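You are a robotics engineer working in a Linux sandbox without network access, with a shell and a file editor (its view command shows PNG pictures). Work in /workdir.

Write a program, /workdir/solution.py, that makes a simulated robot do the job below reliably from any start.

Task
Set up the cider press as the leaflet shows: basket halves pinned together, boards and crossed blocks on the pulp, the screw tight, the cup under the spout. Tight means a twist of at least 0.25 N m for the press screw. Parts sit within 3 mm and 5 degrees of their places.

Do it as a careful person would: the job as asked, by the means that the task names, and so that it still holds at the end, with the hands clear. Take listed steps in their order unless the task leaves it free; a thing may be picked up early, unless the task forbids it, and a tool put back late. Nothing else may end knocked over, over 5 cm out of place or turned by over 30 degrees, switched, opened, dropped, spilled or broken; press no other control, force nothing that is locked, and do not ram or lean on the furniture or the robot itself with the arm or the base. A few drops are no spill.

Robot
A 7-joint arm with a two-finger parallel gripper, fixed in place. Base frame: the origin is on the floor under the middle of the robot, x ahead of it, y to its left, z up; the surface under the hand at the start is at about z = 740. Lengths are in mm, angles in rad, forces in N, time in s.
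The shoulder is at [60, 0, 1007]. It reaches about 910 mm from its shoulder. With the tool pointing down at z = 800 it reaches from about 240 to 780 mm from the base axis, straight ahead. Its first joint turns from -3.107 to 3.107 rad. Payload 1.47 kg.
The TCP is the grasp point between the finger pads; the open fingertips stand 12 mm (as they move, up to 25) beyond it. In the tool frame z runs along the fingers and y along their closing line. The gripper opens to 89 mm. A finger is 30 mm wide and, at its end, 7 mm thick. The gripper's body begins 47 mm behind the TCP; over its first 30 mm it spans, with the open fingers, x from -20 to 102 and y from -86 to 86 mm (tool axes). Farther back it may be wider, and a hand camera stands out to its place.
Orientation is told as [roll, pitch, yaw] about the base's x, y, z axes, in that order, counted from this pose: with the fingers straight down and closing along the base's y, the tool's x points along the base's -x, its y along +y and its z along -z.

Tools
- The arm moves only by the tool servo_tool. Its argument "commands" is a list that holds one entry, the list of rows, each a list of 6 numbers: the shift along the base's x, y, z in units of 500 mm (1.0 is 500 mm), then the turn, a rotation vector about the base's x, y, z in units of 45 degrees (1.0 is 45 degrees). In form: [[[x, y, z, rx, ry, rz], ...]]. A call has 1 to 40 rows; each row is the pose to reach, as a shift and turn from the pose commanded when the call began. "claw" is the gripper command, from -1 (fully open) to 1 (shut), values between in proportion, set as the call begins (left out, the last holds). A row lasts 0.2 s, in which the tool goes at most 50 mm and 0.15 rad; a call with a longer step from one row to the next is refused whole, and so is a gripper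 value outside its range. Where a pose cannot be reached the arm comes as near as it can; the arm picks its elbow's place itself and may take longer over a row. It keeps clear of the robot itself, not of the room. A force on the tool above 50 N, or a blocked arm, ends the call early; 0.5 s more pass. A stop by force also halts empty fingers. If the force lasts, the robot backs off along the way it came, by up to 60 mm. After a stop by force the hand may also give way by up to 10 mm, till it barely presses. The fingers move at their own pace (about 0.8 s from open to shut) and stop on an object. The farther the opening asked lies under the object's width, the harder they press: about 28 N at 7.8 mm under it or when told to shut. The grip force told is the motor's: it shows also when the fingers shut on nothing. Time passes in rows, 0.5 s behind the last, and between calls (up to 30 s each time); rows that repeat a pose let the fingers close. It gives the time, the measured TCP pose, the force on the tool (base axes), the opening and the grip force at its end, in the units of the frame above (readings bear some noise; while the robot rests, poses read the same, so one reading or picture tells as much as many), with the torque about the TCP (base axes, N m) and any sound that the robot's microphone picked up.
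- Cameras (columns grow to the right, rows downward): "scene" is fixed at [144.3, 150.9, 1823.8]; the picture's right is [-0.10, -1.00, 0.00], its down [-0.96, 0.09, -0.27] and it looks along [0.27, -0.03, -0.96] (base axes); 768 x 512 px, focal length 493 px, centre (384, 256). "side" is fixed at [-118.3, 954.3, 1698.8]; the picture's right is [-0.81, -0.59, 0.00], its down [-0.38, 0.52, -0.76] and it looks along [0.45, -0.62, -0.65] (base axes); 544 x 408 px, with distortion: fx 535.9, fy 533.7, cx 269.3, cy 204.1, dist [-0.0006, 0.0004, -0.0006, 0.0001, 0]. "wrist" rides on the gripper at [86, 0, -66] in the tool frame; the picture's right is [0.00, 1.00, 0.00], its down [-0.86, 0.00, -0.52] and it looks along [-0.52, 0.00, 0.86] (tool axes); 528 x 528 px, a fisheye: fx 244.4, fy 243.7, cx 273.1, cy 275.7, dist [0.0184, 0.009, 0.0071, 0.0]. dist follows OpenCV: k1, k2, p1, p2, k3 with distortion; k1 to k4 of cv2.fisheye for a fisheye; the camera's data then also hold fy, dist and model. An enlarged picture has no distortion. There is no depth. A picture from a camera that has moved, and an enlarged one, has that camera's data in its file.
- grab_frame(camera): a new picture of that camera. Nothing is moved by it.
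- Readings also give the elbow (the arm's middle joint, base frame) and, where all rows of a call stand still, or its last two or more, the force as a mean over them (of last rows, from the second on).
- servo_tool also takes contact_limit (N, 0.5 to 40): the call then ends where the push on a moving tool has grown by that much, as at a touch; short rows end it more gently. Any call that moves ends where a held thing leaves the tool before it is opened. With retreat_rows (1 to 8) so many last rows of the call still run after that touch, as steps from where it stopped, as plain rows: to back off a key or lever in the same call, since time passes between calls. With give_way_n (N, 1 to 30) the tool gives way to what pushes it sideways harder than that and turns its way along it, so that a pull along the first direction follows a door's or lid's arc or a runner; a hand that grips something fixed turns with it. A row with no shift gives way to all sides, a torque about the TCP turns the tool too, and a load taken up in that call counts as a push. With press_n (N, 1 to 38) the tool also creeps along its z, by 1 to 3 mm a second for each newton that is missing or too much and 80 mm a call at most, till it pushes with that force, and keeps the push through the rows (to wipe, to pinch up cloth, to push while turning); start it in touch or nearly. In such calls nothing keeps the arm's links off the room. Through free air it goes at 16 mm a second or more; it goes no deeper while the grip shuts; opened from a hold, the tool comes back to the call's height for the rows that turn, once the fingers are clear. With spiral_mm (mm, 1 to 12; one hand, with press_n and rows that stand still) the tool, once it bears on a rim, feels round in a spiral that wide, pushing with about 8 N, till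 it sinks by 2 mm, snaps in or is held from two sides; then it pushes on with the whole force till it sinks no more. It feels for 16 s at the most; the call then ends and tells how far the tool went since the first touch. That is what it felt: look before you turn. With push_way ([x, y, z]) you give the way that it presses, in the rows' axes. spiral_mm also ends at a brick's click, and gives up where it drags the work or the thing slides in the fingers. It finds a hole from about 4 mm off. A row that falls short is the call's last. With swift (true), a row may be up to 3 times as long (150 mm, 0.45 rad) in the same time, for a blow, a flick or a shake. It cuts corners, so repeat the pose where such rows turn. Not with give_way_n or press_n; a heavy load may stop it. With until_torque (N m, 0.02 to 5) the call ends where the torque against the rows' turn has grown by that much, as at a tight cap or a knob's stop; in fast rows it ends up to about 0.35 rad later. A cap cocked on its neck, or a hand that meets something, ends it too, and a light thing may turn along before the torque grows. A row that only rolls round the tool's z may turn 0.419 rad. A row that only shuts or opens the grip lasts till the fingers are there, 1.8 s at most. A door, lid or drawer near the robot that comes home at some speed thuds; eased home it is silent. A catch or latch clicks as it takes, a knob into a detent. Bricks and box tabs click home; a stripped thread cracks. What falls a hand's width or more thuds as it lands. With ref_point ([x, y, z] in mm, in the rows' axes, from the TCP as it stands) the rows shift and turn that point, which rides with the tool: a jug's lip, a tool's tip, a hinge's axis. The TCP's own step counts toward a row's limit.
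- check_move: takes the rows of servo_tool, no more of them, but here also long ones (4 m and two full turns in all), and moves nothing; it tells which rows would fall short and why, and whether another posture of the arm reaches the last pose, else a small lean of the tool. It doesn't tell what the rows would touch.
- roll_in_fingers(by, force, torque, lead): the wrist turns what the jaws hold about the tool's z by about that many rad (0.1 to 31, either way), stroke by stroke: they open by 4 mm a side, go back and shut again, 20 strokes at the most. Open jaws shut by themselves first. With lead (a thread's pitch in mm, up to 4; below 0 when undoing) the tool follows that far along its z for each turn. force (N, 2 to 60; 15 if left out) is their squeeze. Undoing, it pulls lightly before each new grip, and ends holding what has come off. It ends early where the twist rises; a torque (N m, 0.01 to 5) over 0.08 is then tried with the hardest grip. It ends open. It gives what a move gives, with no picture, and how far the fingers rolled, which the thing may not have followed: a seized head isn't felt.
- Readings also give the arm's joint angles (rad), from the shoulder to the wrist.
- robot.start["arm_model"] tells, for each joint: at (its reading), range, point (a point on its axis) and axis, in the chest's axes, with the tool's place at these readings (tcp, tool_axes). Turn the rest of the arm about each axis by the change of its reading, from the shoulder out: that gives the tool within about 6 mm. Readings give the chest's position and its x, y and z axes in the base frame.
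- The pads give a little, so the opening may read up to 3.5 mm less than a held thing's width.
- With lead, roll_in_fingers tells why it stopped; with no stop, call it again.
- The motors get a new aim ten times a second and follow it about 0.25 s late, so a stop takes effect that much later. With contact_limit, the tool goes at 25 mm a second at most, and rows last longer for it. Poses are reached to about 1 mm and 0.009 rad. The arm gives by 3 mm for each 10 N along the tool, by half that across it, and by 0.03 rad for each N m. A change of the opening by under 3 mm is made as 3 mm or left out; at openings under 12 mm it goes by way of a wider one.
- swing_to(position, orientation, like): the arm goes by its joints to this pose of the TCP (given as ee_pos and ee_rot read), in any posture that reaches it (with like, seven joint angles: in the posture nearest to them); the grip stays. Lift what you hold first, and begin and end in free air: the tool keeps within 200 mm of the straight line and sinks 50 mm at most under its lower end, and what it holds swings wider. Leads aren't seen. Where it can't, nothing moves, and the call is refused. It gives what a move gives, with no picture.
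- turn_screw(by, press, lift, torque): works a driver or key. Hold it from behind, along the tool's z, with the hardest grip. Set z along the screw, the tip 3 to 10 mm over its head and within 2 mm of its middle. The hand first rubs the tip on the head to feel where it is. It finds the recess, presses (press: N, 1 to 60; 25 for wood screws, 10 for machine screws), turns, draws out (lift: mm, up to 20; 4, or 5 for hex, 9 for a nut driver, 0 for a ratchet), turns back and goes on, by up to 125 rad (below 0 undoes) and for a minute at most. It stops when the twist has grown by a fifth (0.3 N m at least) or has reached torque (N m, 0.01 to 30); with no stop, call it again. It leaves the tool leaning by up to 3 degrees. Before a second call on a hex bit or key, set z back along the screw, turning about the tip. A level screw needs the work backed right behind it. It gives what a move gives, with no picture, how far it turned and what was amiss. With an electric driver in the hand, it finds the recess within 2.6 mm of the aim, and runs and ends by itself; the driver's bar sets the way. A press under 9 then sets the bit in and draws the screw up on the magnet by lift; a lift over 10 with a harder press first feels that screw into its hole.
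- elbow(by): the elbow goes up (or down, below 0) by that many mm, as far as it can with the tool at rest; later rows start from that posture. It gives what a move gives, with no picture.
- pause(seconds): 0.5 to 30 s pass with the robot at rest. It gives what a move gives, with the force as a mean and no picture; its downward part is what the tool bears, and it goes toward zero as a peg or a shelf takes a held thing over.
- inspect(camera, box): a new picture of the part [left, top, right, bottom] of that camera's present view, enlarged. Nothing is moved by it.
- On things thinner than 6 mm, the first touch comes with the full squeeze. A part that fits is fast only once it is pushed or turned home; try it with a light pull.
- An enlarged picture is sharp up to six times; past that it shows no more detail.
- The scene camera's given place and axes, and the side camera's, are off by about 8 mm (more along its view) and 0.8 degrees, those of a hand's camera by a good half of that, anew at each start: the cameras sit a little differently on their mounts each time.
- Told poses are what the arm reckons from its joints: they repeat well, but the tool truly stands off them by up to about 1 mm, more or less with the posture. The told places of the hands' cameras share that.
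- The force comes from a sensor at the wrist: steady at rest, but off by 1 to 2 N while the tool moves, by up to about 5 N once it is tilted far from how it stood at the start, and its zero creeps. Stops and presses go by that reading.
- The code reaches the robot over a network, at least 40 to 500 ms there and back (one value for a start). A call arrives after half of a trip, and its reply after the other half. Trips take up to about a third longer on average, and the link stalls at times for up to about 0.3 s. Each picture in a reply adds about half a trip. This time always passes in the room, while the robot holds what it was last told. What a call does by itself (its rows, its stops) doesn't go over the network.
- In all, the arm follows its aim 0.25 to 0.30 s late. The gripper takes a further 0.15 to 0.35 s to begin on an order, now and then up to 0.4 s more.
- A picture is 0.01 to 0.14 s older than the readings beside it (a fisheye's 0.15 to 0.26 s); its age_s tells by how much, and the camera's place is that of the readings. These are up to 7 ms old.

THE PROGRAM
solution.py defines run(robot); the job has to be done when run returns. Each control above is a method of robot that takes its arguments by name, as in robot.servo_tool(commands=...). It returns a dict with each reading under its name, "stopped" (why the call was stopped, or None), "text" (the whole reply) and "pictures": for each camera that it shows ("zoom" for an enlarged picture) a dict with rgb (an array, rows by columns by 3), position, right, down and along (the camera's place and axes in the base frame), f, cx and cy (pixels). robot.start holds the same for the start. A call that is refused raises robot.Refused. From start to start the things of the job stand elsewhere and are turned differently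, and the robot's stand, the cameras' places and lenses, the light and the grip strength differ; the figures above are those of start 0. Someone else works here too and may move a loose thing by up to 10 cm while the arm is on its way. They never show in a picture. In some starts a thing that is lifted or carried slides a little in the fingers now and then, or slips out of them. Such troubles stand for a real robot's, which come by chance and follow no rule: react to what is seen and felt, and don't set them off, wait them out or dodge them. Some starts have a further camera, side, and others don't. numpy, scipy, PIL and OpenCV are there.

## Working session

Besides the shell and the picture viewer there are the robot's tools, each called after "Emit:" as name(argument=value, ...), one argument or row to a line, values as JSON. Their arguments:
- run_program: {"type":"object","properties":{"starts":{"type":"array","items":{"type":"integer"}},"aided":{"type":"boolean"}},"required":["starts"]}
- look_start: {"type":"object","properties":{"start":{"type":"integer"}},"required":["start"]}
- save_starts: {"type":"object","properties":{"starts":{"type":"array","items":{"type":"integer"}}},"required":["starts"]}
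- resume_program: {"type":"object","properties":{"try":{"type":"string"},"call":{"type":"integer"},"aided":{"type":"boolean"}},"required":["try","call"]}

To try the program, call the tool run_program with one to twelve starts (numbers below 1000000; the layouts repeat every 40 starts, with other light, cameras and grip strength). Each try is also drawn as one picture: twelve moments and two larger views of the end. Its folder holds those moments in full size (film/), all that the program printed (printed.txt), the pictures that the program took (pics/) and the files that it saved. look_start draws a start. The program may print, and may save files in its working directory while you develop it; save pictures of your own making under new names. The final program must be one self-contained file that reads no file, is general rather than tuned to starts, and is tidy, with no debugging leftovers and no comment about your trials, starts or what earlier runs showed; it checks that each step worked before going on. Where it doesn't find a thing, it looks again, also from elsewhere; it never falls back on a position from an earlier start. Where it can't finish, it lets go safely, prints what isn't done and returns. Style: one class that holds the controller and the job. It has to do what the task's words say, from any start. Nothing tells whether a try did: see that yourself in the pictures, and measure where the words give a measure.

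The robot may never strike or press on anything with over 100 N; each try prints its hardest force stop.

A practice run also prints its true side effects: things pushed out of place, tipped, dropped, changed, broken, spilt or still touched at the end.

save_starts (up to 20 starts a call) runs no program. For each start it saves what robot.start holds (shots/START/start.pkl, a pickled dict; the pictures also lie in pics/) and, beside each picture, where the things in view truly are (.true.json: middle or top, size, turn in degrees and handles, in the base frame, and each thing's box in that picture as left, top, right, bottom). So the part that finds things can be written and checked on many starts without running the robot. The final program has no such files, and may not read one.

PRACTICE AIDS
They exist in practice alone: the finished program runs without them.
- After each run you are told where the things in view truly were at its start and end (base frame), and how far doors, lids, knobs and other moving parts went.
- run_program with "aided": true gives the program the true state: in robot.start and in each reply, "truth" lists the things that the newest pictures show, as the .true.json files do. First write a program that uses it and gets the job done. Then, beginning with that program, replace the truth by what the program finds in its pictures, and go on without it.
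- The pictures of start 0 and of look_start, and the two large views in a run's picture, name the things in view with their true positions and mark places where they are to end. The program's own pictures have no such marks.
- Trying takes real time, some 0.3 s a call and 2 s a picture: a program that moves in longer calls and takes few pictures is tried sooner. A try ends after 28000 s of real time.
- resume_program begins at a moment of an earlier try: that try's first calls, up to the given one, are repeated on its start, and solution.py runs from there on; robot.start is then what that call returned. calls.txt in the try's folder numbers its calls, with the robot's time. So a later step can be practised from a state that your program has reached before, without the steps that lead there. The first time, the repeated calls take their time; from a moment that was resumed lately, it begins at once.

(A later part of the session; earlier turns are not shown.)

View /workdir/runs/032_start107/film.png

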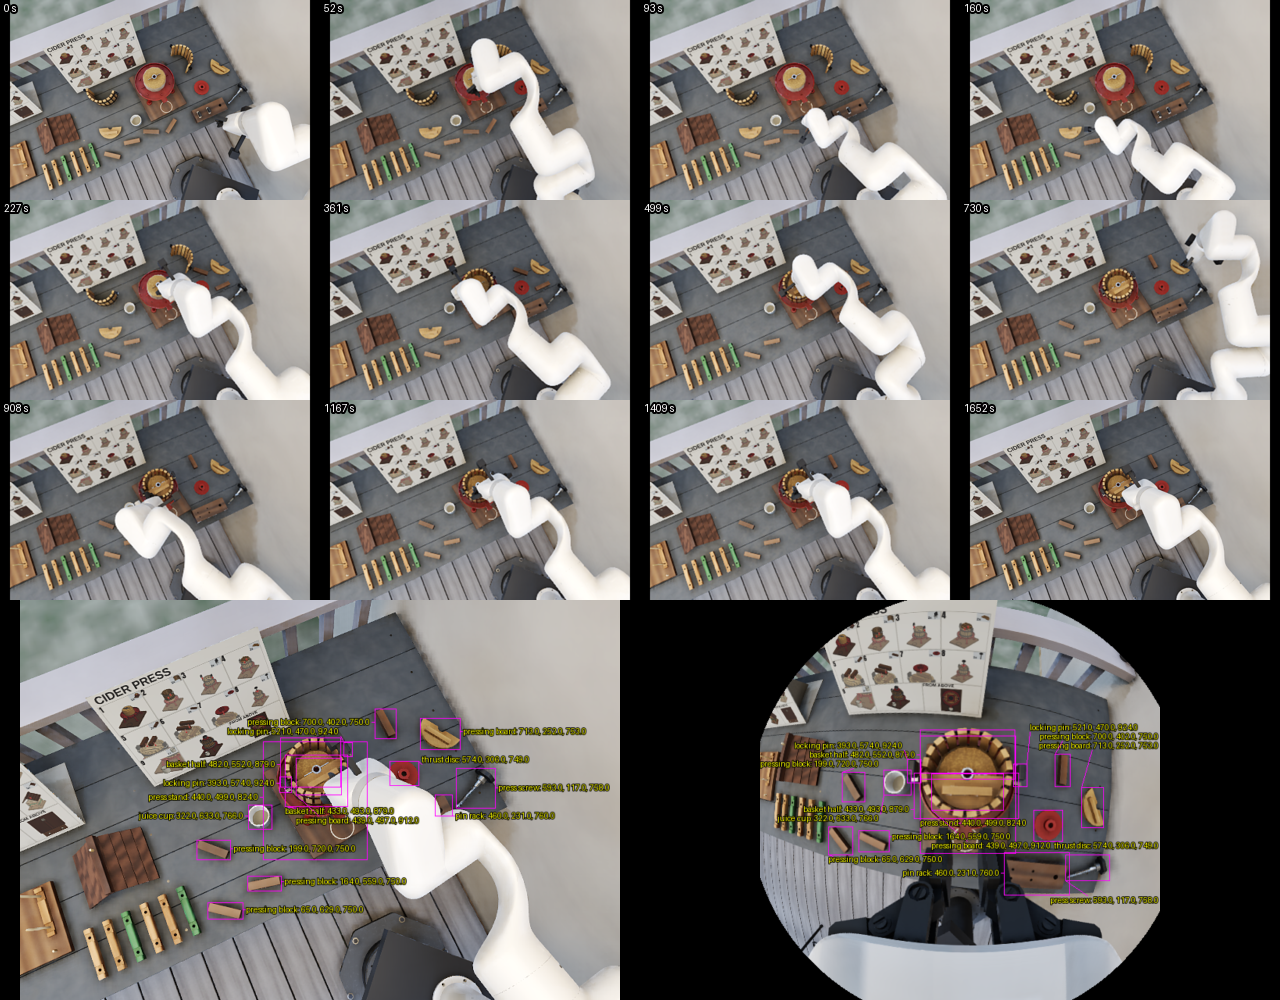

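```bash
cd /workdir; awk '$1<=110' runs/032_start107/dbg.txt | cut -c1-190 | head -70
```

```text
  0 stand 0.78
  3 stand 0.71
  3 bench 0.46 [593.45   1.1  740.     0.    -0.     0.78] leaflet 0.36 [688.21 358.3   -0.01   0.     0.     0.03]
  9    swing [-0.35  0.09  0.65 -0.03 -0.4   0.07  0.18] 47.89 None
 13 calibration [0.11 3.53 4.67] [  1.24   6.81 -10.03] [0.96 0.87 0.94 0.84 0.96] [0.52 0.6  0.74 0.68 0.37]
 13 bench 0.54 [590.43   5.13 739.99   0.    -0.     0.79] leaflet 0.47 [760.38 406.97   0.    -0.     0.     0.02]
 21    cand block [0.97 0.94 0.79 0.5  0.98] 113 E(1.6 -0.3 -0.0) z-0.0
 24    swing [ 0.37  0.09 -0.73  0.    0.42 -0.07 -0.19] 48.46 None
 32    cand pin [0.81 1.   0.93 0.   1.  ] 145 E(0.8 -1.6 0.0) z40.0
 32    cand pin [0.8  1.   0.85 0.   1.  ] 127 E(0.4 -2.0 0.0) z40.0
 32 missing []
 32 CHECKPOINT
 32 grip block [0.0 0.0 27.4 | -0.0 -0.0 -90.0] 32 4.74 to [620.0 200.0 740.0 | 0.0 0.0 45.0] 
 35    swing [-0.6   0.02  0.61 -0.   -0.07  0.    0.05] 13.92 None
 38    doubt pin 0.85 0.56 89 [-0.6 1.3 0.0 | 0.0 -0.0 2.2] E(0.8 -1.6 0.0) z40.0
 40    track block 1.0 1.0 83 [-0.6 0.4 0.0 | -0.0 -0.0 0.2]
 42    track block 0.99 1.0 81 [0.2 -0.1 0.0 | -0.0 -0.0 0.1]
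 45    track block 1.0 1.0 81 [-0.2 -0.1 -0.0 | 0.0 0.0 -0.1]
 45    bias 22.0 E(1.2 -1.4 0.0) z0.0 
 47    SLIP at [620. 201. 828.] gap 0.0
 47    TEXT heard: thud
 47 SETBACK the block has slipped out
 52    swing [ 0.43  0.1  -0.77  0.01  0.4  -0.07 -0.2 ] 52.12 None
 56    doubt basket half 0.89 0.99 672 [0.4 0.6 0.1 | -0.0 -0.0 0.1] E(0.9 -1.9 0.0) z0.0
 57    doubt pin 0.77 0.2 129 [0.7 -0.6 -0.2 | -0.0 -0.0 -2.0] E(1.3 -0.3 0.0) z40.0
 58    doubt pin 0.84 0.31 154 [0.7 0.6 -0.1 | -0.0 -0.0 3.9] E(0.4 -2.0 0.0) z40.0
 58    novel [8.91 2.84] [627. 227.] [1067.  702.]
 58 missing []
 60    press 0.85 395 [-0.6 -0.3 0.0 | 0.0 0.0 0.2]
 62    press 0.91 395 [0.0 0.1 0.0 | 0.0 0.0 0.0]
 62 CHECKPOINT
 62 grip block [0.0 12.0 27.4 | -0.0 -0.0 -90.0] 32 6.05 to [660.0 340.0 740.0 | 0.0 0.0 180.0] 
 67    track block 0.99 1.0 83 [-0.7 -0.2 0.0 | 0.0 0.0 0.1]
 69    track block 1.0 1.0 81 [-0.5 -0.1 0.0 | 0.0 0.0 0.0]
 72    track block 0.95 1.0 81 [0.6 -0.0 -0.0 | -0.0 -0.0 0.6]
 72    bias 22.0 E(1.2 -0.8 -0.0) z-0.0 
 73    swing [-0.39  0.03  0.41 -0.01 -0.26  0.02  0.18] 45.61 block
 76    swing [ 0.29  0.07 -0.51 -0.01  0.47  0.06 -0.21] 53.02 block
 78    held 0.9 0.54 81 [0.1 -0.0 -0.1 | -0.0 -0.3 0.1] 22.0 T(-2.4 0.9 0.1) M(0.0 -0.1 -0.2) tilt 0/0
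 80    held 0.93 0.57 81 [0.1 -0.0 -0.1 | -0.0 -0.3 0.0] 22.0 T(-1.5 1.3 0.6) M(-0.0 -0.1 -0.1) tilt 0/0
 82    held 1.0 0.62 81 [0.2 -0.1 -0.1 | -0.0 -0.3 -0.0] 22.0 T(-1.8 1.3 -0.0) M(0.1 -0.0 -0.2) tilt 0/0
 82    short -0.0 [0.1 0.4 1.1] E(0.4 -0.6 -0.0) z-0.0
 85    track block 0.93 1.0 83 [-0.5 0.2 0.0 | 0.0 -0.0 -0.1]
 85    pull [ inf  inf 1.29 1.54 1.32 1.57 1.8  2.77 2.94 2.55]
 89    press 0.84 338 [0.8 -0.9 0.0 | -0.0 -0.0 -0.0]
 92    drawn [4.5 4.7 1.8] 5.2
 94    stop None of 8 [-0.8 -3.9 1.8 | 0.1 0.0 0.0] [0.9 0.1 0.5]
 96    swing [-0.57  0.    0.57 -0.    0.    0.   -0.  ] 2.23 None
 98    press 0.88 395 [0.2 -5.5 0.0 | -0.0 0.0 3.0]
100    press 0.91 395 [-0.0 -0.0 0.0 | 0.0 0.0 -0.0]
100 grip basket half [36.3 -56.3 113.1 | 37.2 12.5 -138.8] 24 1.85 to [0.2 0.0 84.0 | 0.0 0.0 180.0] 
101    swing [-0.57  0.    0.57  0.   -0.01 -0.    0.01] 1.79 None
106    track basket half 0.89 0.93 399 [-0.5 -0.7 0.0 | 0.0 -0.0 -0.0]
108    track basket half 0.9 0.94 388 [-0.3 0.1 -0.0 | 0.0 -0.0 -0.0]
```

```bash
cd /workdir; awk '$1>=262 && $1<=500' runs/032_start107/dbg.txt | cut -c1-170 | grep -v "cand\|CHECKPOINT" | head -130
```

```text
262    track block 0.99 0.86 77 [0.1 0.4 -0.0 | 0.0 -0.0 0.4]
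265    track block 0.99 0.86 75 [-0.2 -0.1 -0.0 | -0.0 -0.0 -0.4]
265    bias 22.0 E(0.9 -1.0 -0.0) z-0.0 
269    held 0.99 0.8 75 [-0.3 -0.1 -0.0 | 0.0 0.7 -0.2] 22.0 T(-0.3 -0.6 0.0) M(-0.1 -0.1 -0.0) tilt 0/1
271    held 0.98 0.74 75 [-0.3 0.0 0.1 | 0.0 0.6 -0.0] 22.0 T(-0.1 0.2 -0.7) M(-0.1 0.0 0.1) tilt 0/1
273    held 0.95 0.72 75 [-0.3 0.0 0.3 | 0.0 0.2 0.0] 22.0 T(-0.6 0.0 -0.2) M(-0.2 0.0 0.3) tilt 0/0
273    short -0.0 [0.8 0.8 1.4] E(0.8 -0.4 -0.0) z-0.0
276    track block 0.99 1.0 77 [-0.2 0.3 -0.0 | -0.0 0.0 0.0]
276 grip block [0.0 5.2 30.5 | -11.8 11.8 89.4] 32 3.44 to [700.0 400.0 740.0 | 0.0 0.0 135.0] 
282    track block 1.0 1.0 77 [-1.0 1.3 -0.0 | -0.0 -0.0 -0.3]
284    track block 0.96 0.94 77 [0.4 -0.0 0.0 | -0.0 -0.0 0.3]
287    track block 0.96 1.0 75 [-0.4 0.4 -0.0 | -0.0 -0.0 0.0]
287    bias 22.0 E(0.1 -1.4 0.0) z0.0 
289    SLIP at [619. 208. 909.] gap 0.0
289 SETBACK the block has slipped out
295    doubt cup 0.03 0.93 181 [-3.4 -9.2 0.0 | 0.0 0.0 -0.0] E(-48.0 -55.8 0.0) z0.0
297    novel [15.34  3.79] [227. 690.] [667. 312.]
297 missing []
299    press 0.72 316 [-0.4 -0.7 0.0 | 0.0 -0.0 0.1]
300    press 0.83 311 [-0.1 -0.1 0.0 | 0.0 0.0 0.0]
300    review board 0.98 191 [0.0 -0.0 -0.0 | 0.0 0.0 0.0] E(1.4 -1.0 0.0) z159.0
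300 grip block [0.0 -6.8 30.5 | -11.8 11.8 89.4] 32 3.96 to [700.0 400.0 740.0 | 0.0 0.0 135.0] 
305    track block 1.0 0.92 77 [-0.9 2.3 -0.0 | -0.0 -0.0 0.2]
307    track block 1.0 0.99 77 [0.0 -0.1 -0.0 | -0.0 -0.0 0.1]
310    track block 0.93 0.99 81 [0.2 0.4 -0.0 | -0.0 -0.0 0.3]
310    bias 22.0 E(-0.1 -0.8 -0.0) z-0.0 
313    held 0.96 0.87 81 [-0.1 -0.0 0.2 | 0.0 -0.0 -0.0] 22.0 T(0.8 -0.5 -0.4) M(-0.1 -0.0 0.2) tilt 0/0
315    held 0.86 0.86 81 [1.4 -0.1 -2.3 | -0.1 -1.5 0.1] 22.0 T(1.7 -0.6 0.5) M(1.0 -0.1 -2.6) tilt 0/2
316    stop stopped in row 13: the force on the tool changed b of 14 [1.6 -0.2 -4.0 | 0.3 -0.3 0.2] [ 1.2 -0.4  1. ]
317    held 0.97 0.71 81 [-1.5 0.1 2.9 | 0.0 1.1 -0.0] 22.0 T(1.6 0.1 0.3) M(-0.2 0.0 0.5) tilt 1/1
317    short 0.3 [ 1.2 -0.4  1. ] E(-0.4 -1.2 -0.7) z0.3
320    track block 1.0 0.86 77 [-0.8 -0.9 0.0 | -0.0 0.0 0.1]
320 SETBACK no grip was found for the board
325    novel [6.76 4.65 2.99 2.18] [676. 416.] [879. 783.] [891. 306.] [576. 456.]
331    swing [-0.31  0.07  0.62 -0.01 -0.45  0.06  0.19] 47.27 None
335    identify board 4 [678. 415.   6.] 0.27 555 [689.6 416.7 799.8 | -136.0 50.8 64.7] E(-14.7 160.1 14.4) z59.8
336    swing [ 0.53  0.17 -0.89  0.01  0.57 -0.08 -0.29] 85.82 None
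342    swing [-0.28  0.07  0.65 -0.02 -0.5   0.07  0.18] 41.84 None
346    identify board 4 [894. 305.   6.] 0.31 554 [849.0 294.4 802.1 | 58.3 46.3 10.8] E(167.6 48.8 36.7) z62.1
347    swing [ 0.33  0.05 -0.6   0.01  0.28 -0.06 -0.13] 29.86 None
353    swing [-0.34  0.04  0.57 -0.01 -0.25  0.03  0.12] 28.27 None
357    identify board 4 [577. 456.   6.] 0.54 380 [530.8 428.1 810.0 | -106.6 0.9 77.3] E(94.8 -47.7 -127.9) z70.0
357    identify board 4 [570. 458.  30.] 0.45 442 [531.1 432.2 834.9 | -110.6 33.3 99.2] E(85.3 -56.8 -109.0) z94.9
357    identify board 4 [552. 465.  88.] 0.5 461 [514.0 445.4 883.2 | -83.5 -66.3 21.2] E(79.1 -19.2 -20.5) z143.2
357    identify board 4 [529. 473. 165.] 0.43 720 [493.0 451.8 959.9 | 25.4 84.2 103.5] E(42.4 -13.7 45.8) z219.9
357    identify board 4 [521. 476. 192.] 0.4 702 [503.7 457.1 990.0 | 13.0 117.1 -68.3] E(49.5 -56.8 53.2) z250.0
357    identify board 4 [514. 478. 215.] 0.44 547 [464.1 473.6 987.5 | -115.9 -76.9 28.9] E(29.3 8.9 67.3) z247.5
363    novel [31.34 28.59 27.49 19.95 16.01  3.32] [368. 509.] [388. 386.] [453. 396.] [503. 631.]
365    swing [ 0.34  0.05 -0.54  0.01  0.27 -0.06 -0.14] 40.6 None
374    identify board 4 [368. 509.   6.] 0.44 657 [334.3 554.7 800.6 | 23.7 91.3 -37.6] E(-98.8 46.1 -142.4) z60.6
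374    identify board 4 [363. 512.  30.] 0.45 623 [345.4 567.7 821.6 | 29.3 88.4 -32.2] E(-85.0 62.0 -121.7) z81.6
374    identify board 4 [350. 519.  88.] 0.45 369 [416.6 597.8 881.9 | -38.8 115.7 -90.1] E(-37.5 71.2 -35.3) z141.9
383    identify board 4 [388. 385.   6.] 0.32 415 [410.7 338.7 789.0 | 147.3 58.5 -42.0] E(-13.6 -146.6 -150.9) z49.0
383    identify board 4 [382. 395.  30.] 0.36 483 [395.3 389.4 820.2 | 15.1 130.4 63.7] E(-61.2 -86.2 -111.0) z80.2
383    identify board 4 [366. 419.  88.] 0.35 347 [406.3 474.9 893.8 | -64.8 103.4 2.8] E(-26.6 -36.6 -47.9) z153.8
384    swing [ 0.41  0.07 -0.69  0.01  0.32 -0.07 -0.16] 42.89 None
393    identify board 4 [454. 395.   6.] 0.32 538 [526.3 339.0 763.8 | 0.9 -176.8 -20.2] E(55.9 -155.4 -159.8) z23.8
393    identify board 4 [444. 405.  30.] 0.34 249 [478.0 417.2 820.2 | -102.2 -53.8 -0.2] E(55.0 -51.1 -84.3) z80.2
393    identify board 4 [419. 427.  88.] 0.41 551 [376.2 483.9 895.0 | -75.0 64.8 -31.3] E(-38.9 -33.4 -29.1) z155.0
393    identify board 4 [386. 456. 165.] 0.47 718 [435.2 494.6 922.3 | -83.4 -40.8 -106.0] E(-0.6 2.2 43.5) z182.3
402    identify board 4 [504. 632.   6.] 0.42 481 [514.3 680.1 818.6 | 130.8 -25.6 -34.3] E(94.1 161.1 -110.5) z78.6
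402    identify board 4 [491. 628.  30.] 0.43 340 [514.4 677.8 815.1 | -56.8 129.8 23.5] E(64.6 170.3 -127.0) z75.1
402    identify board 4 [460. 619.  88.] 0.61 254 [464.0 598.9 891.7 | 48.0 115.5 -82.5] E(4.9 95.2 -46.4) z151.7
402 missing []
404    press 0.73 306 [-0.3 -1.2 0.0 | -0.0 -0.0 -0.0]
405    press 0.83 305 [-0.1 -0.1 0.0 | 0.0 -0.0 0.0]
405    review board 1.0 191 [-0.0 0.0 -0.0 | 0.0 -0.0 -0.0] E(1.4 -1.0 0.0) z159.0
405 SETBACK no grip was found for the board
412    swing [ 0.32  0.04 -0.6   0.03  0.28 -0.07 -0.13] 29.76 None
418    swing [-0.35  0.05  0.57 -0.02 -0.23  0.03  0.12] 28.92 None
422    identify board 4 [464. 599.  30.] 0.27 253 [465.2 634.6 830.9 | -114.1 12.2 -4.7] E(58.6 143.5 -87.7) z90.9
422    identify board 4 [464. 599.  88.] 0.45 432 [390.4 584.0 884.0 | 85.9 39.6 7.6] E(-17.3 91.0 -39.4) z144.0
422    identify board 4 [464. 599. 165.] 0.44 702 [422.5 541.6 958.8 | -72.9 24.7 52.5] E(-0.8 67.4 27.8) z218.8
422    identify board 4 [464. 599. 192.] 0.42 914 [448.5 520.7 925.6 | -9.4 -15.0 49.3] E(25.1 47.9 31.1) z185.6
422    identify board 4 [464. 599. 215.] 0.4 593 [455.0 535.9 1009.1 | -31.1 93.4 117.6] E(-9.6 55.0 82.3) z269.1
425    novel [2.96] [ 190. 1083.]
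431    novel [32.59 28.78 28.14 20.13 18.73  3.43] [370. 509.] [387. 384.] [452. 397.] [500. 632.]
433    swing [ 0.41  0.07 -0.68  0.02  0.35 -0.08 -0.18] 51.18 None
442    identify board 4 [370. 509.   6.] 0.47 627 [332.8 552.5 790.7 | 31.7 88.4 -29.7] E(-96.9 48.3 -152.8) z50.7
442    identify board 4 [364. 512.  30.] 0.36 680 [326.3 544.2 825.0 | 40.4 82.1 -20.0] E(-98.5 44.9 -117.3) z85.0
442    identify board 4 [351. 519.  88.] 0.46 369 [416.7 598.0 883.2 | -55.0 115.0 -97.1] E(-36.0 70.4 -26.8) z143.2
451    identify board 4 [388. 383.   6.] 0.27 454 [340.3 430.5 807.4 | -97.2 65.0 -4.3] E(-74.7 -79.1 -124.5) z67.4
451    identify board 4 [381. 393.  30.] 0.34 434 [344.2 434.8 803.7 | -104.6 62.4 -14.3] E(-69.2 -77.8 -123.6) z63.7
451    identify board 4 [365. 417.  88.] 0.38 417 [391.6 479.7 890.1 | -56.4 96.3 -10.5] E(-37.1 -33.8 -49.3) z150.1
452    swing [ 0.41  0.07 -0.69  0.02  0.32 -0.08 -0.16] 42.37 None
461    identify board 4 [453. 396.   6.] 0.33 618 [482.9 376.2 796.8 | -118.9 42.5 92.7] E(39.9 -117.9 -148.5) z56.8
461    identify board 4 [443. 405.  30.] 0.32 561 [430.5 372.2 818.2 | -119.3 -40.0 17.7] E(10.6 -97.9 -99.9) z78.2
461    identify board 4 [418. 427.  88.] 0.49 500 [486.0 435.5 891.6 | -25.0 110.0 109.0] E(20.8 -46.7 -35.4) z151.6
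461    identify board 4 [386. 457. 165.] 0.46 738 [429.8 498.6 919.9 | -83.8 -38.5 -103.7] E(-4.9 5.3 41.0) z179.9
470    identify board 4 [501. 632.   6.] 0.43 321 [518.0 682.6 796.2 | -44.7 105.6 28.0] E(79.5 185.1 -149.4) z56.2
470    identify board 4 [488. 628.  30.] 0.44 305 [526.8 661.3 819.7 | -57.6 127.7 37.2] E(75.5 157.5 -122.8) z79.7
470    identify board 4 [457. 619.  88.] 0.6 376 [384.5 569.4 881.8 | 93.1 47.0 20.5] E(-24.4 84.0 -39.7) z141.8
470 missing []
472    press 0.75 304 [-0.4 -1.4 0.0 | -0.0 -0.0 0.1]
473    press 0.84 301 [0.0 -0.2 0.0 | 0.0 0.0 0.0]
473    review board 0.98 191 [0.0 -0.0 -0.0 | -0.0 -0.0 0.0] E(1.4 -1.0 0.0) z159.0
473 grip cup [-0.0 0.0 49.5 | -0.0 -0.0 -30.0] 66 2.69 to [680.0 220.0 740.0 | 0.0 0.0 -60.0] 
478    track cup 0.96 0.97 198 [-0.4 1.0 -0.0 | -0.0 -0.0 -0.0]
480    track cup 0.96 0.99 200 [0.3 0.2 0.0 | -0.0 -0.0 -0.0]
483    track cup 0.9 0.82 190 [-0.2 0.2 0.0 | -0.0 -0.0 0.0]
483    bias 54.2 E(0.8 -0.2 0.0) z0.0 
487    held 0.91 0.88 193 [0.1 -0.0 -0.0 | -0.0 -0.4 -0.0] 54.2 T(1.4 0.2 0.7) M(-0.1 0.0 -0.0) tilt 0/0
488    stop stopped in row 4: the force on the tool changed by of 7 [-0.2 -0.3 -14.1 | -0.0 -0.3 -0.0] [ 1.  -0.6 -0.5]
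489    held 0.92 0.84 193 [0.1 -0.0 -0.1 | -0.1 -0.4 -0.0] 54.2 T(1.0 -0.4 0.0) M(-0.0 0.0 -0.1) tilt 0/1
490    stop stopped in row 5: the force on the tool changed by of 22 [-0.2 -0.1 -26.9 | 0.1 -0.3 -0.0] [ 0.8 -0.6  0. ]
491    held 0.92 0.82 193 [0.1 -0.0 -0.1 | -0.1 -0.4 -0.0] 54.2 T(0.8 -0.6 0.0) M(-0.0 0.0 -0.0) tilt 0/1
491    short 26.0 [ 0.8 -0.6  0. ] E(0.8 -1.6 0.0) z26.0
492    stop stopped in row 2: the force on the tool changed by of 4 [-0.1 0.6 -14.1 | 0.2 -0.1 0.0] [ 0.4 -0.6  0.3]
493    held 0.91 0.81 193 [0.1 -0.0 -0.1 | -0.1 -0.4 -0.0] 54.2 T(0.8 0.3 0.1) M(-0.0 0.0 -0.1) tilt 0/0
494    stop stopped in row 5: the force on the tool changed by of 22 [-0.2 0.9 -26.9 | 0.2 -0.1 0.0] [ 0.5 -0.7  0. ]
495    held 0.92 0.85 193 [0.1 -0.0 -0.0 | -0.1 -0.4 -0.0] 54.2 T(0.7 -0.1 0.1) M(-0.0 -0.0 -0.0) tilt 0/0
495    short 26.2 [ 0.5 -0.7  0. ] E(0.3 -1.6 0.2) z26.2
495 SETBACK the cup did not go down into its place
499    held 0.91 0.88 190 [0.2 -0.0 -3.1 | -0.1 -0.2 -0.0] 53.9 T(0.6 0.3 -3.4) M(0.1 0.0 -3.1) tilt 0/0
```

```bash
cd /workdir; sed -n 1,420p src/5_job.py | grep -v '#D$'
```

```text
# ---------------------------------------------------------------- the robot and the job

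class CiderPress:
    def __init__(self, robot):
        self.robot, start = robot, robot.start
        model, chest = start["arm_model"], np.array(start["chest position"])
        self.model = Record(
            at=np.array(model["at"]), limits=np.array(model["range"]), points=model["point"] + chest,
            axes=unit(np.array(model["axis"])),
            tool=pose_of(Rotation.from_matrix(np.transpose(model["tool_axes"])).as_matrix(), model["tcp"] + chest))
        self.base = self.model.points[0]
        self.open_air = np.array([440, 150, BENCH_Z])
        self.tool = np.eye(4)
        self.held = None
        self.note(start)
        self.opening = self.gap
        self.lens = view_of(start["pictures"]["wrist"])
        self.correction = np.eye(4)
        self.stand = None
        self.things = []
        self.hunches = []
        self.earlier = {}
        self.last_seen = None
        self.work_area = None
        self.border = None
        self.front = None
        self.in_the_way = []
        self.nearer = None
        self.failed_grips = []
        self.moves = 0
        self.steps = leaflet_steps()
        self.tight = False
        self.mast = obstacle(drum(22, 0, 1000), shift(*(self.base + MAST)[:2], BENCH_Z))
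        self.furniture = [obstacle(box(-2000, 2000, -2000, 2000, -50, 0, step=2000), shift(z=BENCH_Z)),
                          obstacle(drum(49, 0, 310), shift(*self.base[:2], BENCH_Z)), self.mast]

    # ------------------------------------------------------------ the arm's geometry

    def forward(self, joints):
        """Tool poses for rows of joint angles, with a point on each joint's axis and that axis."""
        chain, points, axes = np.tile(np.eye(4), (len(joints), 1, 1)), [], []
        for angles, point, axis in zip((joints - self.model.at).T, self.model.points, self.model.axes):
            points.append(chain[:, :3] @ [*point, 1])
            axes.append(chain[:, :3, :3] @ axis)
            link = np.tile(np.eye(4), (len(joints), 1, 1))
            link[:, :3, :3] = Rotation.from_rotvec(angles[:, None] * axis).as_matrix()
            link[:, :3, 3] = point - link[:, :3, :3] @ point
            chain = chain @ link
        return chain @ self.model.tool, np.stack(points, axis=1), np.stack(axes, axis=1)

    def inverse(self, tools):
        """Joint angles with the elbow up for each tool pose, and how awkward they are (inf: out of reach)."""
        tools = np.array(tools)
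        wrist = tools[:, :3, 3] - 200 * tools[:, :3, 2] - self.base
        bearing = np.arctan2(wrist[:, 1], wrist[:, 0])
        yaw = np.arctan2(-tools[:, 1, 0] - tools[:, 0, 1], tools[:, 1, 1] - tools[:, 0, 0])
        joints = np.outer(bearing, [1, 0, 0, 0, 0, 0, 1]) + [0, 0.2, 0, 1.9, 0, 1.05, pi]
        joints[:, 6] -= yaw
        low, high = self.model.limits.T + [[0.1], [-0.1]]
        low[2:], high[2:], high[0] = [0, 0.62, -2.4, 0.1, -9], [0, 3.1, 2.4, 2.9, 19], LEFTMOST
        for _ in range(22):
            reached, points, axes = self.forward(joints)
            angles = Rotation.from_matrix(tools[:, :3, :3] @ reached[:, :3, :3].transpose(0, 2, 1)).as_rotvec()
            miss = np.c_[tools[:, :3, 3] - reached[:, :3, 3], 300 * angles]
            slopes = np.dstack([np.cross(axes, reached[:, None, :3, 3] - points), 300 * axes])
            slopes[:, 2] = 0
            step = np.linalg.solve(slopes @ slopes.transpose(0, 2, 1) + 30 * np.eye(7), slopes @ miss[..., None])
            joints = np.clip(joints + step[..., 0] / np.maximum(1, np.abs(step).max(axis=1) / 0.5), low, high)
        joints[:, 6] = (joints[:, 6] + pi) % (2 * pi) - pi
        roll = np.abs(joints[:, 6])
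        strain = (2 * ramp(roll, 2.2, 2.85) ** 2 + ramp(joints[:, 3], 1.0, 0.6) ** 2
                  + ramp(joints[:, 3], 2.8, 3.1) ** 2 + ramp(joints[:, 5], 0.6, 0.1) ** 2
                  + ramp(np.abs(joints[:, 4]), 0.8, 2.0) ** 2)
        return joints, np.where((norm(miss, axis=1) < 0.5) & (roll < 2.85), strain, np.inf)

    def bearing(self, point):
        return np.arctan2(*(point - self.base)[1::-1])

    def within_reach(self, tool, fold=2.85):
        """The nearest pose that the arm reaches easily, going from that one toward the middle of its range."""
        excess = max(0, self.bearing(apply(tool, [0, 0, -247])) - LEFTMOST + 0.12)
        tool = shift(*self.base) @ turn(-excess * Z) @ shift(*-self.base) @ tool
        outward = (tool[:3, 3] - self.base) * [1, 1, 0]
        tools = [shift(*share * (400 * unit(outward) - outward)) @ tool for share in np.linspace(0, 1, 12)]
        joints, _ = self.inverse(tools)
        misses = norm(self.forward(joints)[0] - tools, axis=(1, 2))
        return tools[np.argmax((misses < 0.5) & (joints[:, 3] > 0.78) & (joints[:, 3] < fold))]

    def obstacles(self, without=None):
        things = [self.stand, *self.things] if self.stand else []
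        return self.furniture + [obstacle(SHAPES[t.kind], t.pose) for t in things
                                 if t is not without and t is not self.held]

    def room(self, joints, gap, obstacles, load=()):
        """How far hand, arm and load stay from each obstacle (columns) in each posture (rows), up to 40 mm."""
        tools, axles, _ = self.forward(joints)
        hand = hand_shape(round(gap))
        carried = np.vstack([hand.points, np.reshape(load, (-1, 3)), [[0, 0, -190], [0, 0, -250]]])
        forearm = axles[:, 3:4] + np.linspace(0, 1, 6)[:, None] * (axles[:, 4:5] - axles[:, 3:4])
        points = np.hstack([carried @ tools[:, :3, :3].transpose(0, 2, 1) + tools[:, None, :3, 3], forearm])
        margins = np.r_[hand.margins, np.zeros(len(load)), 55, 60, np.full(6, 75)]
        room = np.full((len(joints), len(obstacles)), 40.0)
        points = points.astype(np.float32)
        squares = (points ** 2).sum(axis=2)
        for column, body in enumerate(obstacles):
            distances = squares - points @ np.float32(2 * body.middle) + np.float32(body.middle @ body.middle)
            distances[:, -6:] += 1e9 * (body is self.mast)  # the arm keeps its links off the mast by itself
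            rows, near = np.nonzero(distances < np.float32(body.radius + margins + 40) ** 2)
            for first in range(0, len(rows), 20000):
                r, n = rows[first:first + 20000], near[first:first + 20000]
                np.minimum.at(room[:, column], r, depth_outside(points[r, n], body.solids) - margins[n])
        return room

    # ------------------------------------------------------------ moving

    def note(self, reply):
        """Takes in the readings of a reply. They are noisy, so a tool pose that agrees with them is kept."""
        self.joints, self.gap = np.array(reply["joint angles"]), reply["finger_gap"]
        self.blocked = "blocked" in str(reply["stopped"])
        read = pose_of(Rotation.from_euler("xyz", reply["ee_rot"]).as_matrix(), reply["ee_pos"]) @ TOOL_DOWN
        way, angle = apart(read, self.tool)
        if reply["stopped"] or way > 1.5 or angle > 0.008:
            self.tool = read
        if self.held:
            self.held.pose = self.tool @ self.held.in_hand
            if self.gap < self.held.grip_gap - 4 or "left the tool" in str(reply["stopped"]):
                lost, self.held = self.held, None
                self.forget([lost])
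                self.last_seen = None
                raise Setback(f"the {lost.kind} has slipped out")
        return reply

    def follow(self, poses, **options):
        """Runs the tool through the poses, one a row. Tells whether it got through without a stop."""
        for first in range(0, len(poses), 40):
            chunk = poses[first:first + 40]
            rows = [[*(p[:3, 3] - self.tool[:3, 3]) / 500, *untwist(p @ inv(self.tool))[3:] / (pi / 4)] for p in chunk]
            self.tool = chunk[-1]
            reply = self.note(self.robot.servo_tool(commands=[np.round(rows, 6).tolist()], **options))
            if reply["stopped"]:
                return False
        return apart(self.tool, poses[-1])[0] < 8

    def line(self, goal, step=20.0, **options):
        return self.follow(paced([self.tool, goal], step) + [goal], **options)

    def set_opening(self, opening):
        if abs(opening - self.opening) > 1:
            self.opening = opening
            self.follow([self.tool] * 4, claw=float(np.clip(1 - (opening + 0.4) / 44.6, -1, 1)))

    def stops_above(self, tool, height, inward):
        """The poses by which the tool rises straight to that height, and then moves that far in from the walls."""
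        stops = [tool]
        if tool[2, 3] < height:
            top = self.within_reach(shift(z=height - tool[2, 3]) @ tool)
            stops += [between(tool, top, share) for share in (0.25, 0.5, 0.75, 1)]
        if inward:
            way = (self.open_air - stops[-1][:3, 3]) * [1, 1, 0]
            stops.append(self.within_reach(shift(*unit(way) * min(inward, norm(way))) @ stops[-1]))
        return stops

    def load(self):
        """Points of the held thing in the tool's frame."""
        return apply(self.held.in_hand, outline_of(SHAPES[self.held.kind], 1e4 * X)[::3, :3]) if self.held else ()

    def routes(self, goal, first, last):
        """Ways to the goal, by the joints and over whatever lies between, each with its merit.

        They begin with the first sidestep and end with the last.
        """
        obstacles = self.obstacles()
        heights = BENCH_Z + np.array([0, 170, 230, 290, 350, 410, 470])[int(norm((goal - self.tool)[:2, 3]) > 110):]
        for height, inward in sorted(product(heights, (0, 120, 300)), key=lambda way: way[0] + 0.9 * way[1]):
            out, back = ([tool] * int(step.any()) + self.stops_above(shift(*step) @ tool, height, inward)
                         for tool, step in ((self.tool, first), (goal, last)))
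            joints, _ = self.inverse(out + back[::-1])
            joints[:len(out), 6] = np.unwrap([self.joints[6], *joints[:len(out), 6]])[1:]
            joints[len(out):, 6] = np.unwrap(joints[:len(out) - 1:-1, 6])[::-1]
            if np.abs(joints[1:, 6]).max() > 3.05:
                continue
            path = np.vstack([np.linspace(a, b, int(norm((b - a) * [30, 25, 0, 20, 12, 12, 6])) + 1, endpoint=False)
                              for a, b in zip(joints, joints[1:])] + [joints[-1]])
            tools = self.forward(path)[0]
            room = self.room(path, self.gap, obstacles, self.load())
            wanted = np.minimum(*[room[k] + 0.15 * norm(tools[:, :3, 3] - tools[k, :3, 3], axis=1)[:, None]
                                  for k in (0, -1)])
            spare = (room - np.minimum(wanted, 28)).min()
            if room.min() >= min(3, room[0].min() - 1, max(room[-1].min(), -4) - 1):
                yield spare - 0.01 * (height + inward), np.array([self.tool, *tools[1:-1], goal])
                if spare > -4:
                    return

    def route(self, goal):
        """Tool poses of the best way to the goal; where there is no room to rise, with a sidestep at one end."""
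        none, steps = np.zeros(3), 30 * np.array([X, -X, Y, -Y])
        for ends in ([(none, none)], [*product(steps, [none]), *product([none], steps)]):
            if routes := [route for first, last in ends for route in self.routes(goal, first, last)]:
                return max(routes, key=lambda route: route[0])[1]
        raise Setback("no free way for the arm")

    def travel(self, goal):
        """Goes to the goal in legs, between which the elbow is seen to."""
        tools = self.route(goal)
        turned = np.cumsum([apart(a, b)[1] for a, b in zip(tools, tools[1:])])
        count = int(turned[-1] / 2.2) + 1
        for leg in np.split(tools[1:], np.searchsorted(turned, turned[-1] * np.arange(1, count) / count)):
            self.right_elbow()
            if len(leg) and not self.follow(paced([self.tool, *leg], 35 if self.held else 48) + [leg[-1]]):
                raise Setback("the arm was stopped on its way")
        self.right_elbow()

    def right_elbow(self):
        """Brings the elbow back up where there is room for it: it drifts aside in the course of the rows."""
        wanted = self.inverse([self.tool])[0][0]
        path = np.linspace(self.joints, wanted, 9)
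        elbows = self.forward(path)[1][:, 3]
        if (abs(self.joints[2]) < 0.5 and norm(elbows[0] - elbows[-1]) < 45 or abs(wanted[6] - self.joints[6]) > 2
                or abs(wanted[6]) > 2.95 or self.room(path, self.gap, self.obstacles(), self.load()).min() < 18):
            return
        self.swing(self.tool)

    def swing(self, tool):
        """Goes to a tool pose nearby by the joints, into the posture with the elbow up."""
        angles = Rotation.from_matrix((tool @ TOOL_DOWN)[:3, :3]).as_euler("xyz")
        with suppress(self.robot.Refused):
            self.note(self.robot.swing_to(position=tool[:3, 3].tolist(), orientation=angles.tolist(),
                                          like=self.inverse([tool])[0][0].tolist()))

    # ------------------------------------------------------------ looking

    def frame_around(self, points):
        """The part of the hand camera's picture that holds the points."""
        self.lens.pose = self.tool @ CAMERA_MOUNT @ self.correction
        pixels = project(self.lens, points)
        return np.clip([pixels.min(axis=0) - 14, pixels.max(axis=0) + 14], 95, 445).astype(int)

    def picture(self, corners=None):
        """A view from the hand camera, enlarged to the corners where they are given."""
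        if corners is None:
            view = view_of(self.robot.grab_frame(camera="wrist")["pictures"]["wrist"], self.correction)
            self.lens.grey = view.grey
        else:
            reply = self.robot.inspect(camera="wrist", box=np.ravel(corners).tolist())
            view = view_of(reply["pictures"]["zoom"], self.correction)
            view.grey = self.lens.grey
        self.tool = view.told @ inv(CAMERA_MOUNT)
        hand = hand_shape(round(self.gap))
        view.hand = [planes @ inv(self.tool) for planes in hand.solids]
        view.hand_corners = [apply(self.tool, corners) for corners in hand.boxes]
        return view

    def look_at(self, points):
        """A view from the hand camera, enlarged around the points."""
        corners = self.frame_around(points)
        return self.picture(corners if np.diff(corners, axis=0).min() > 25 else None)

    def look(self, *things):
        return self.look_at(np.vstack([extent(thing) for thing in things]))

    def close_ups(self, view, thing):
        """The enlarged tiles of the view just taken that show the thing."""
        first, last = np.searchsorted(TILE_EDGES[1:-1], self.frame_around(extent(thing)) + [[10], [-10]])
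        cells = list(product(*map(range, first, last + 1)))
        for cell in cells:
            if cell not in view.tiles:
                view.tiles[cell] = self.picture([TILE_EDGES[list(cell)] - 2, TILE_EDGES[np.add(cell, 1)] + 2])
        return [view.tiles[cell] for cell in cells]

    def with_room(self, wanted, least):
        """That tool pose or, where hand or elbow lack room there, one nearer to the open air over the bench."""
        for share in np.linspace(0, 1, 11):
            tool = self.within_reach(shift(*share * (self.open_air + 430 * Z - wanted[:3, 3])) @ wanted, 2.65)
            joints, strain = self.inverse([tool])
            from_mast = norm((self.forward(joints)[1][0, 3] - self.base - MAST)[:2])
            if np.isfinite(strain[0]) and from_mast > 125 and self.room(joints, self.gap, self.obstacles()).min() > least:
                break
        return tool

    def vantage(self, point, yaw, slant, distance):
        """A tool pose whose camera looks at the point; yaw counts from the point's bearing, slant from the plumb."""
        camera = shift(*point) @ turn((self.bearing(point) + yaw) * Z) @ turn(-slant * Y) @ TOOL_DOWN @ turn(pi / 2 * Z)
        return self.with_room(camera @ shift(z=-distance) @ inv(CAMERA_MOUNT), 25)

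    def solids(self, near, without=()):
        """The solids of the things around a pose, which may hide what stands there."""
        return [planes @ inv(t.pose) for t in [self.stand, *self.things]
                if not among(t, without) and apart(t.pose, near)[0] < 330 for planes in SHAPES[t.kind].solids]

    def best_fit(self, form, starts, views, favour=0.0, **options):
        """The best of the fits from those poses; the first is ahead by the favour."""
        fits = [fit(form, pose, views, **options) for pose in starts]
        return max(fits, key=lambda found: found.quality + favour * (found is fits[0]), default=Record(quality=0.0))

    def find_stand(self, views):
        middle = self.base + [390, 150, 0]
        found = max((self.best_fit(SHAPES["stand"], sightings(SHAPES["stand"], view, middle, 600, cell=5, count=3),
                                   [view], reach=10) for view in views), key=lambda found: found.quality)
        if found.quality > 0.35:
            self.stand = Record(kind="stand", pose=found.pose)
        return found.quality > 0.35

    def calibrate(self, views):
        """Finds how the camera truly sits on the hand, from views of the stand."""
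        form, play = SHAPES["stand"], np.r_[ON_SURFACE, 6, 6, 6, 0.02, 0.02, 0.02]
        singles = [fit(form, self.stand.pose, [view], reach=10) for view in views]
        scans = [scan(v, visible_edges(v, form, s.pose, []), s.pose, 1.5) for v, s in zip(views, singles)]
        start, drift = self.stand.pose, np.r_[np.zeros(6), untwist(self.correction)]
        frame = shift(*start[:3, 3])
        for width in (None, None, 3.0, 2.0, 1.5, 1.0, 1.0):
            rows, offsets, weights = [], [], []
            for view, single, scanned in zip(views, singles, scans):
                if width:
                    scanned = scan(view, visible_edges(view, form, self.stand.pose, []), self.stand.pose, width)
                    offset, weight = nearest_edges(scanned)
                else:
                    seen = apply(view.pose @ inv(view.told @ self.correction), scanned.points)
                    modelled = apply(self.stand.pose @ inv(single.pose), scanned.points)
                    offset, weight = ((seen - modelled) * scanned.normals).sum(axis=1), np.ones(len(seen))
                rows.append(np.c_[leverage(scanned, frame), -leverage(scanned, view.pose)])
                offsets.append(offset)
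                weights.append(weight)
            drift += solve(np.vstack(rows), np.hstack(offsets), np.hstack(weights), play, drift, (width or 15) / 3)
            self.stand.pose = frame @ twist(drift[:6]) @ inv(frame) @ start
            for view in views:
                view.pose = view.told @ twist(drift[6:])
        self.correction = twist(drift[6:])
        shares = [np.mean(np.abs(offset) < 0.6) for offset in offsets]
        return min(shares) > 0.5

    def find_furniture(self, view):
        """Finds the bench, and with it the wall at its end, and the leaflets that stand on it."""
        middle, spout = self.stand.pose[:3, 3], self.stand.pose[:3, 0]
        self.ahead = ahead = spout * np.sign(spout @ (middle - self.base))
        self.open_air = middle - 100 * ahead
        del self.furniture[3:]
        yaw = np.arctan2(ahead[1], ahead[0])
        form, corner = SHAPES["bench"], middle - 300 * ahead - 450 * np.cross(Z, ahead)
        bench = self.best_fit(form, sightings(form, view, corner, 250, (yaw - 0.3, yaw + 0.3), 5), [view], reach=8)
        if bench.quality > 0.25:
            self.furniture.append(obstacle(box(-200, 900, -300, -12, 0, 1200, step=300), bench.pose))
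        form = SHAPES["leaflet"]
        starts = sightings(form, view, middle + 170 * ahead, 260, (yaw - 0.4, yaw + 0.4), 5)
        leaflet = self.best_fit(form, [p for p in starts if (p[:3, 3] - middle) @ ahead > 60], [view], reach=8)
        if leaflet.quality > 0.3:
            self.furniture += [obstacle(form, leaflet.pose @ shift(y=y)) for y in (0, 440)]

    def vacant(self, kind, pose):
        """Whether a thing can stand there without running into another; a block just sighted may be a part of it."""
        others = self.solids(pose, [t for t in self.things if t.kind == "block" != kind and t.eye is not None])
        overlap = np.mean(depth_outside(apply(pose, INSIDES[kind]), others) < -1) if others else 0
        return overlap < (0.2 if kind in ("pin", "screw") else 0.08)

    def candidates(self, kind, view, middle):
        """Poses about the middle where a thing of that kind may be."""
        racks = [t.pose @ spin for t in self.things if t.kind == "rack" for spin in spins(2)]
        placed = [self.stand.pose @ spot.pose for spot in self.spots(kind) if spot.tries and not spot.thing]
        if kind == "pin":
            return placed + [rack @ shift(x, 0, 40) for rack in racks for x in (-65, -10)]
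        rest = LYING_SCREW if kind == "screw" else np.eye(4)
        yaws = (0, 2 * pi if kind == "screw" else 0.01 if kind in ROUND else 2 * pi / SYMMETRY[kind])
        poses = sightings(moved(rest, SHAPES[kind]), view, middle, 330, yaws, 3, 6 + PARTS[kind])
        poses = [pose @ rest for pose in poses if self.vacant(kind, pose @ rest)]
        return placed + poses + [rack @ shift(60) for rack in racks if kind == "screw"]

    def refit(self, kind, pose, views, reach=6.0, without=(), rise=0.02):
        """Fits a thing that rests on something, whose height is known to within the rise."""
        tip = 5e-5 if pose[2, 2] > 0.999 else 0.05 * rise
        play, frame = [30, 30, rise, tip, tip, 5e-5 if kind in ROUND and abs(pose[2, 2]) > 0.99 else 0.5], None
        if kind == "screw" and abs(pose[2, 2]) < 0.6:
            play = [20, 0.5, 20, 0.3, 0.01, 0.2]
            frame = pose @ shift(z=110) @ turn((np.arctan2(*pose[2, 1::-1]) - pi / 2) * Z)
        turns = {"screw": [-pi / 9, pi / 9], "pin": [-0.06, 0.06] * int(upright(pose)),
                 "basket half": [-STAVE_PITCH, STAVE_PITCH] * int(upright(pose) and pose[2, 3] < BENCH_Z + 10)}
        return self.best_fit(SHAPES[kind], [pose @ turn(angle * Z) for angle in [0, *turns.get(kind, [])]], views,
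                             0.08 * (kind == "basket half"), others=self.solids(pose, without), play=np.array(play),
                             reach=reach, frame=frame)

    def missing(self):
        return [kind for kind, count in PARTS.items() if sum(t.kind == kind for t in self.things) < count]

    def in_sight(self, thing, view):
        """Whether most of a thing shows in the part of the view that can be enlarged."""
        points = extent(thing)
        pixels = project(view, points)
        shown = ((pixels > TILE_EDGES[0]) & (pixels < TILE_EDGES[-1])).all(axis=1)
        shown &= ~hidden(points + Z, view.pose[:3, 3], view.hand + self.solids(thing.pose, [thing]))
        return shown.mean() > 0.6

    def check_loose(self, view, middle, radius):
        """Forgets the loose things about the middle that are not where they were. Tells whether all are."""
        loose = [t for t in self.loose() if norm((t.pose[:3, 3] - middle)[:2]) < radius and self.in_sight(t, view)]
        gone = []
        for thing in loose:
            found = self.refit(thing.kind, thing.pose, [view], 5, [thing])
            if found.quality < 0.6 or displacement(thing, found.pose) > 3:
                found = self.refit(thing.kind, thing.pose, self.close_ups(view, thing), 8, [thing], 1)
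                if found.edges < 0.38 or found.quality < 0.48 and displacement(thing, found.pose) > 3:
                    gone.append(thing)
                else:
                    thing.pose = shift(z=(thing.pose - found.pose)[2, 3] * upright(thing.pose)) @ found.pose
        self.forget(gone)
        return not gone

    def forget(self, things):
        self.things = [t for t in self.things if not among(t, things)]
        for thing in things:
            self.last_seen = thing.pose[:3, 3]
        for spot in self.spots():
```

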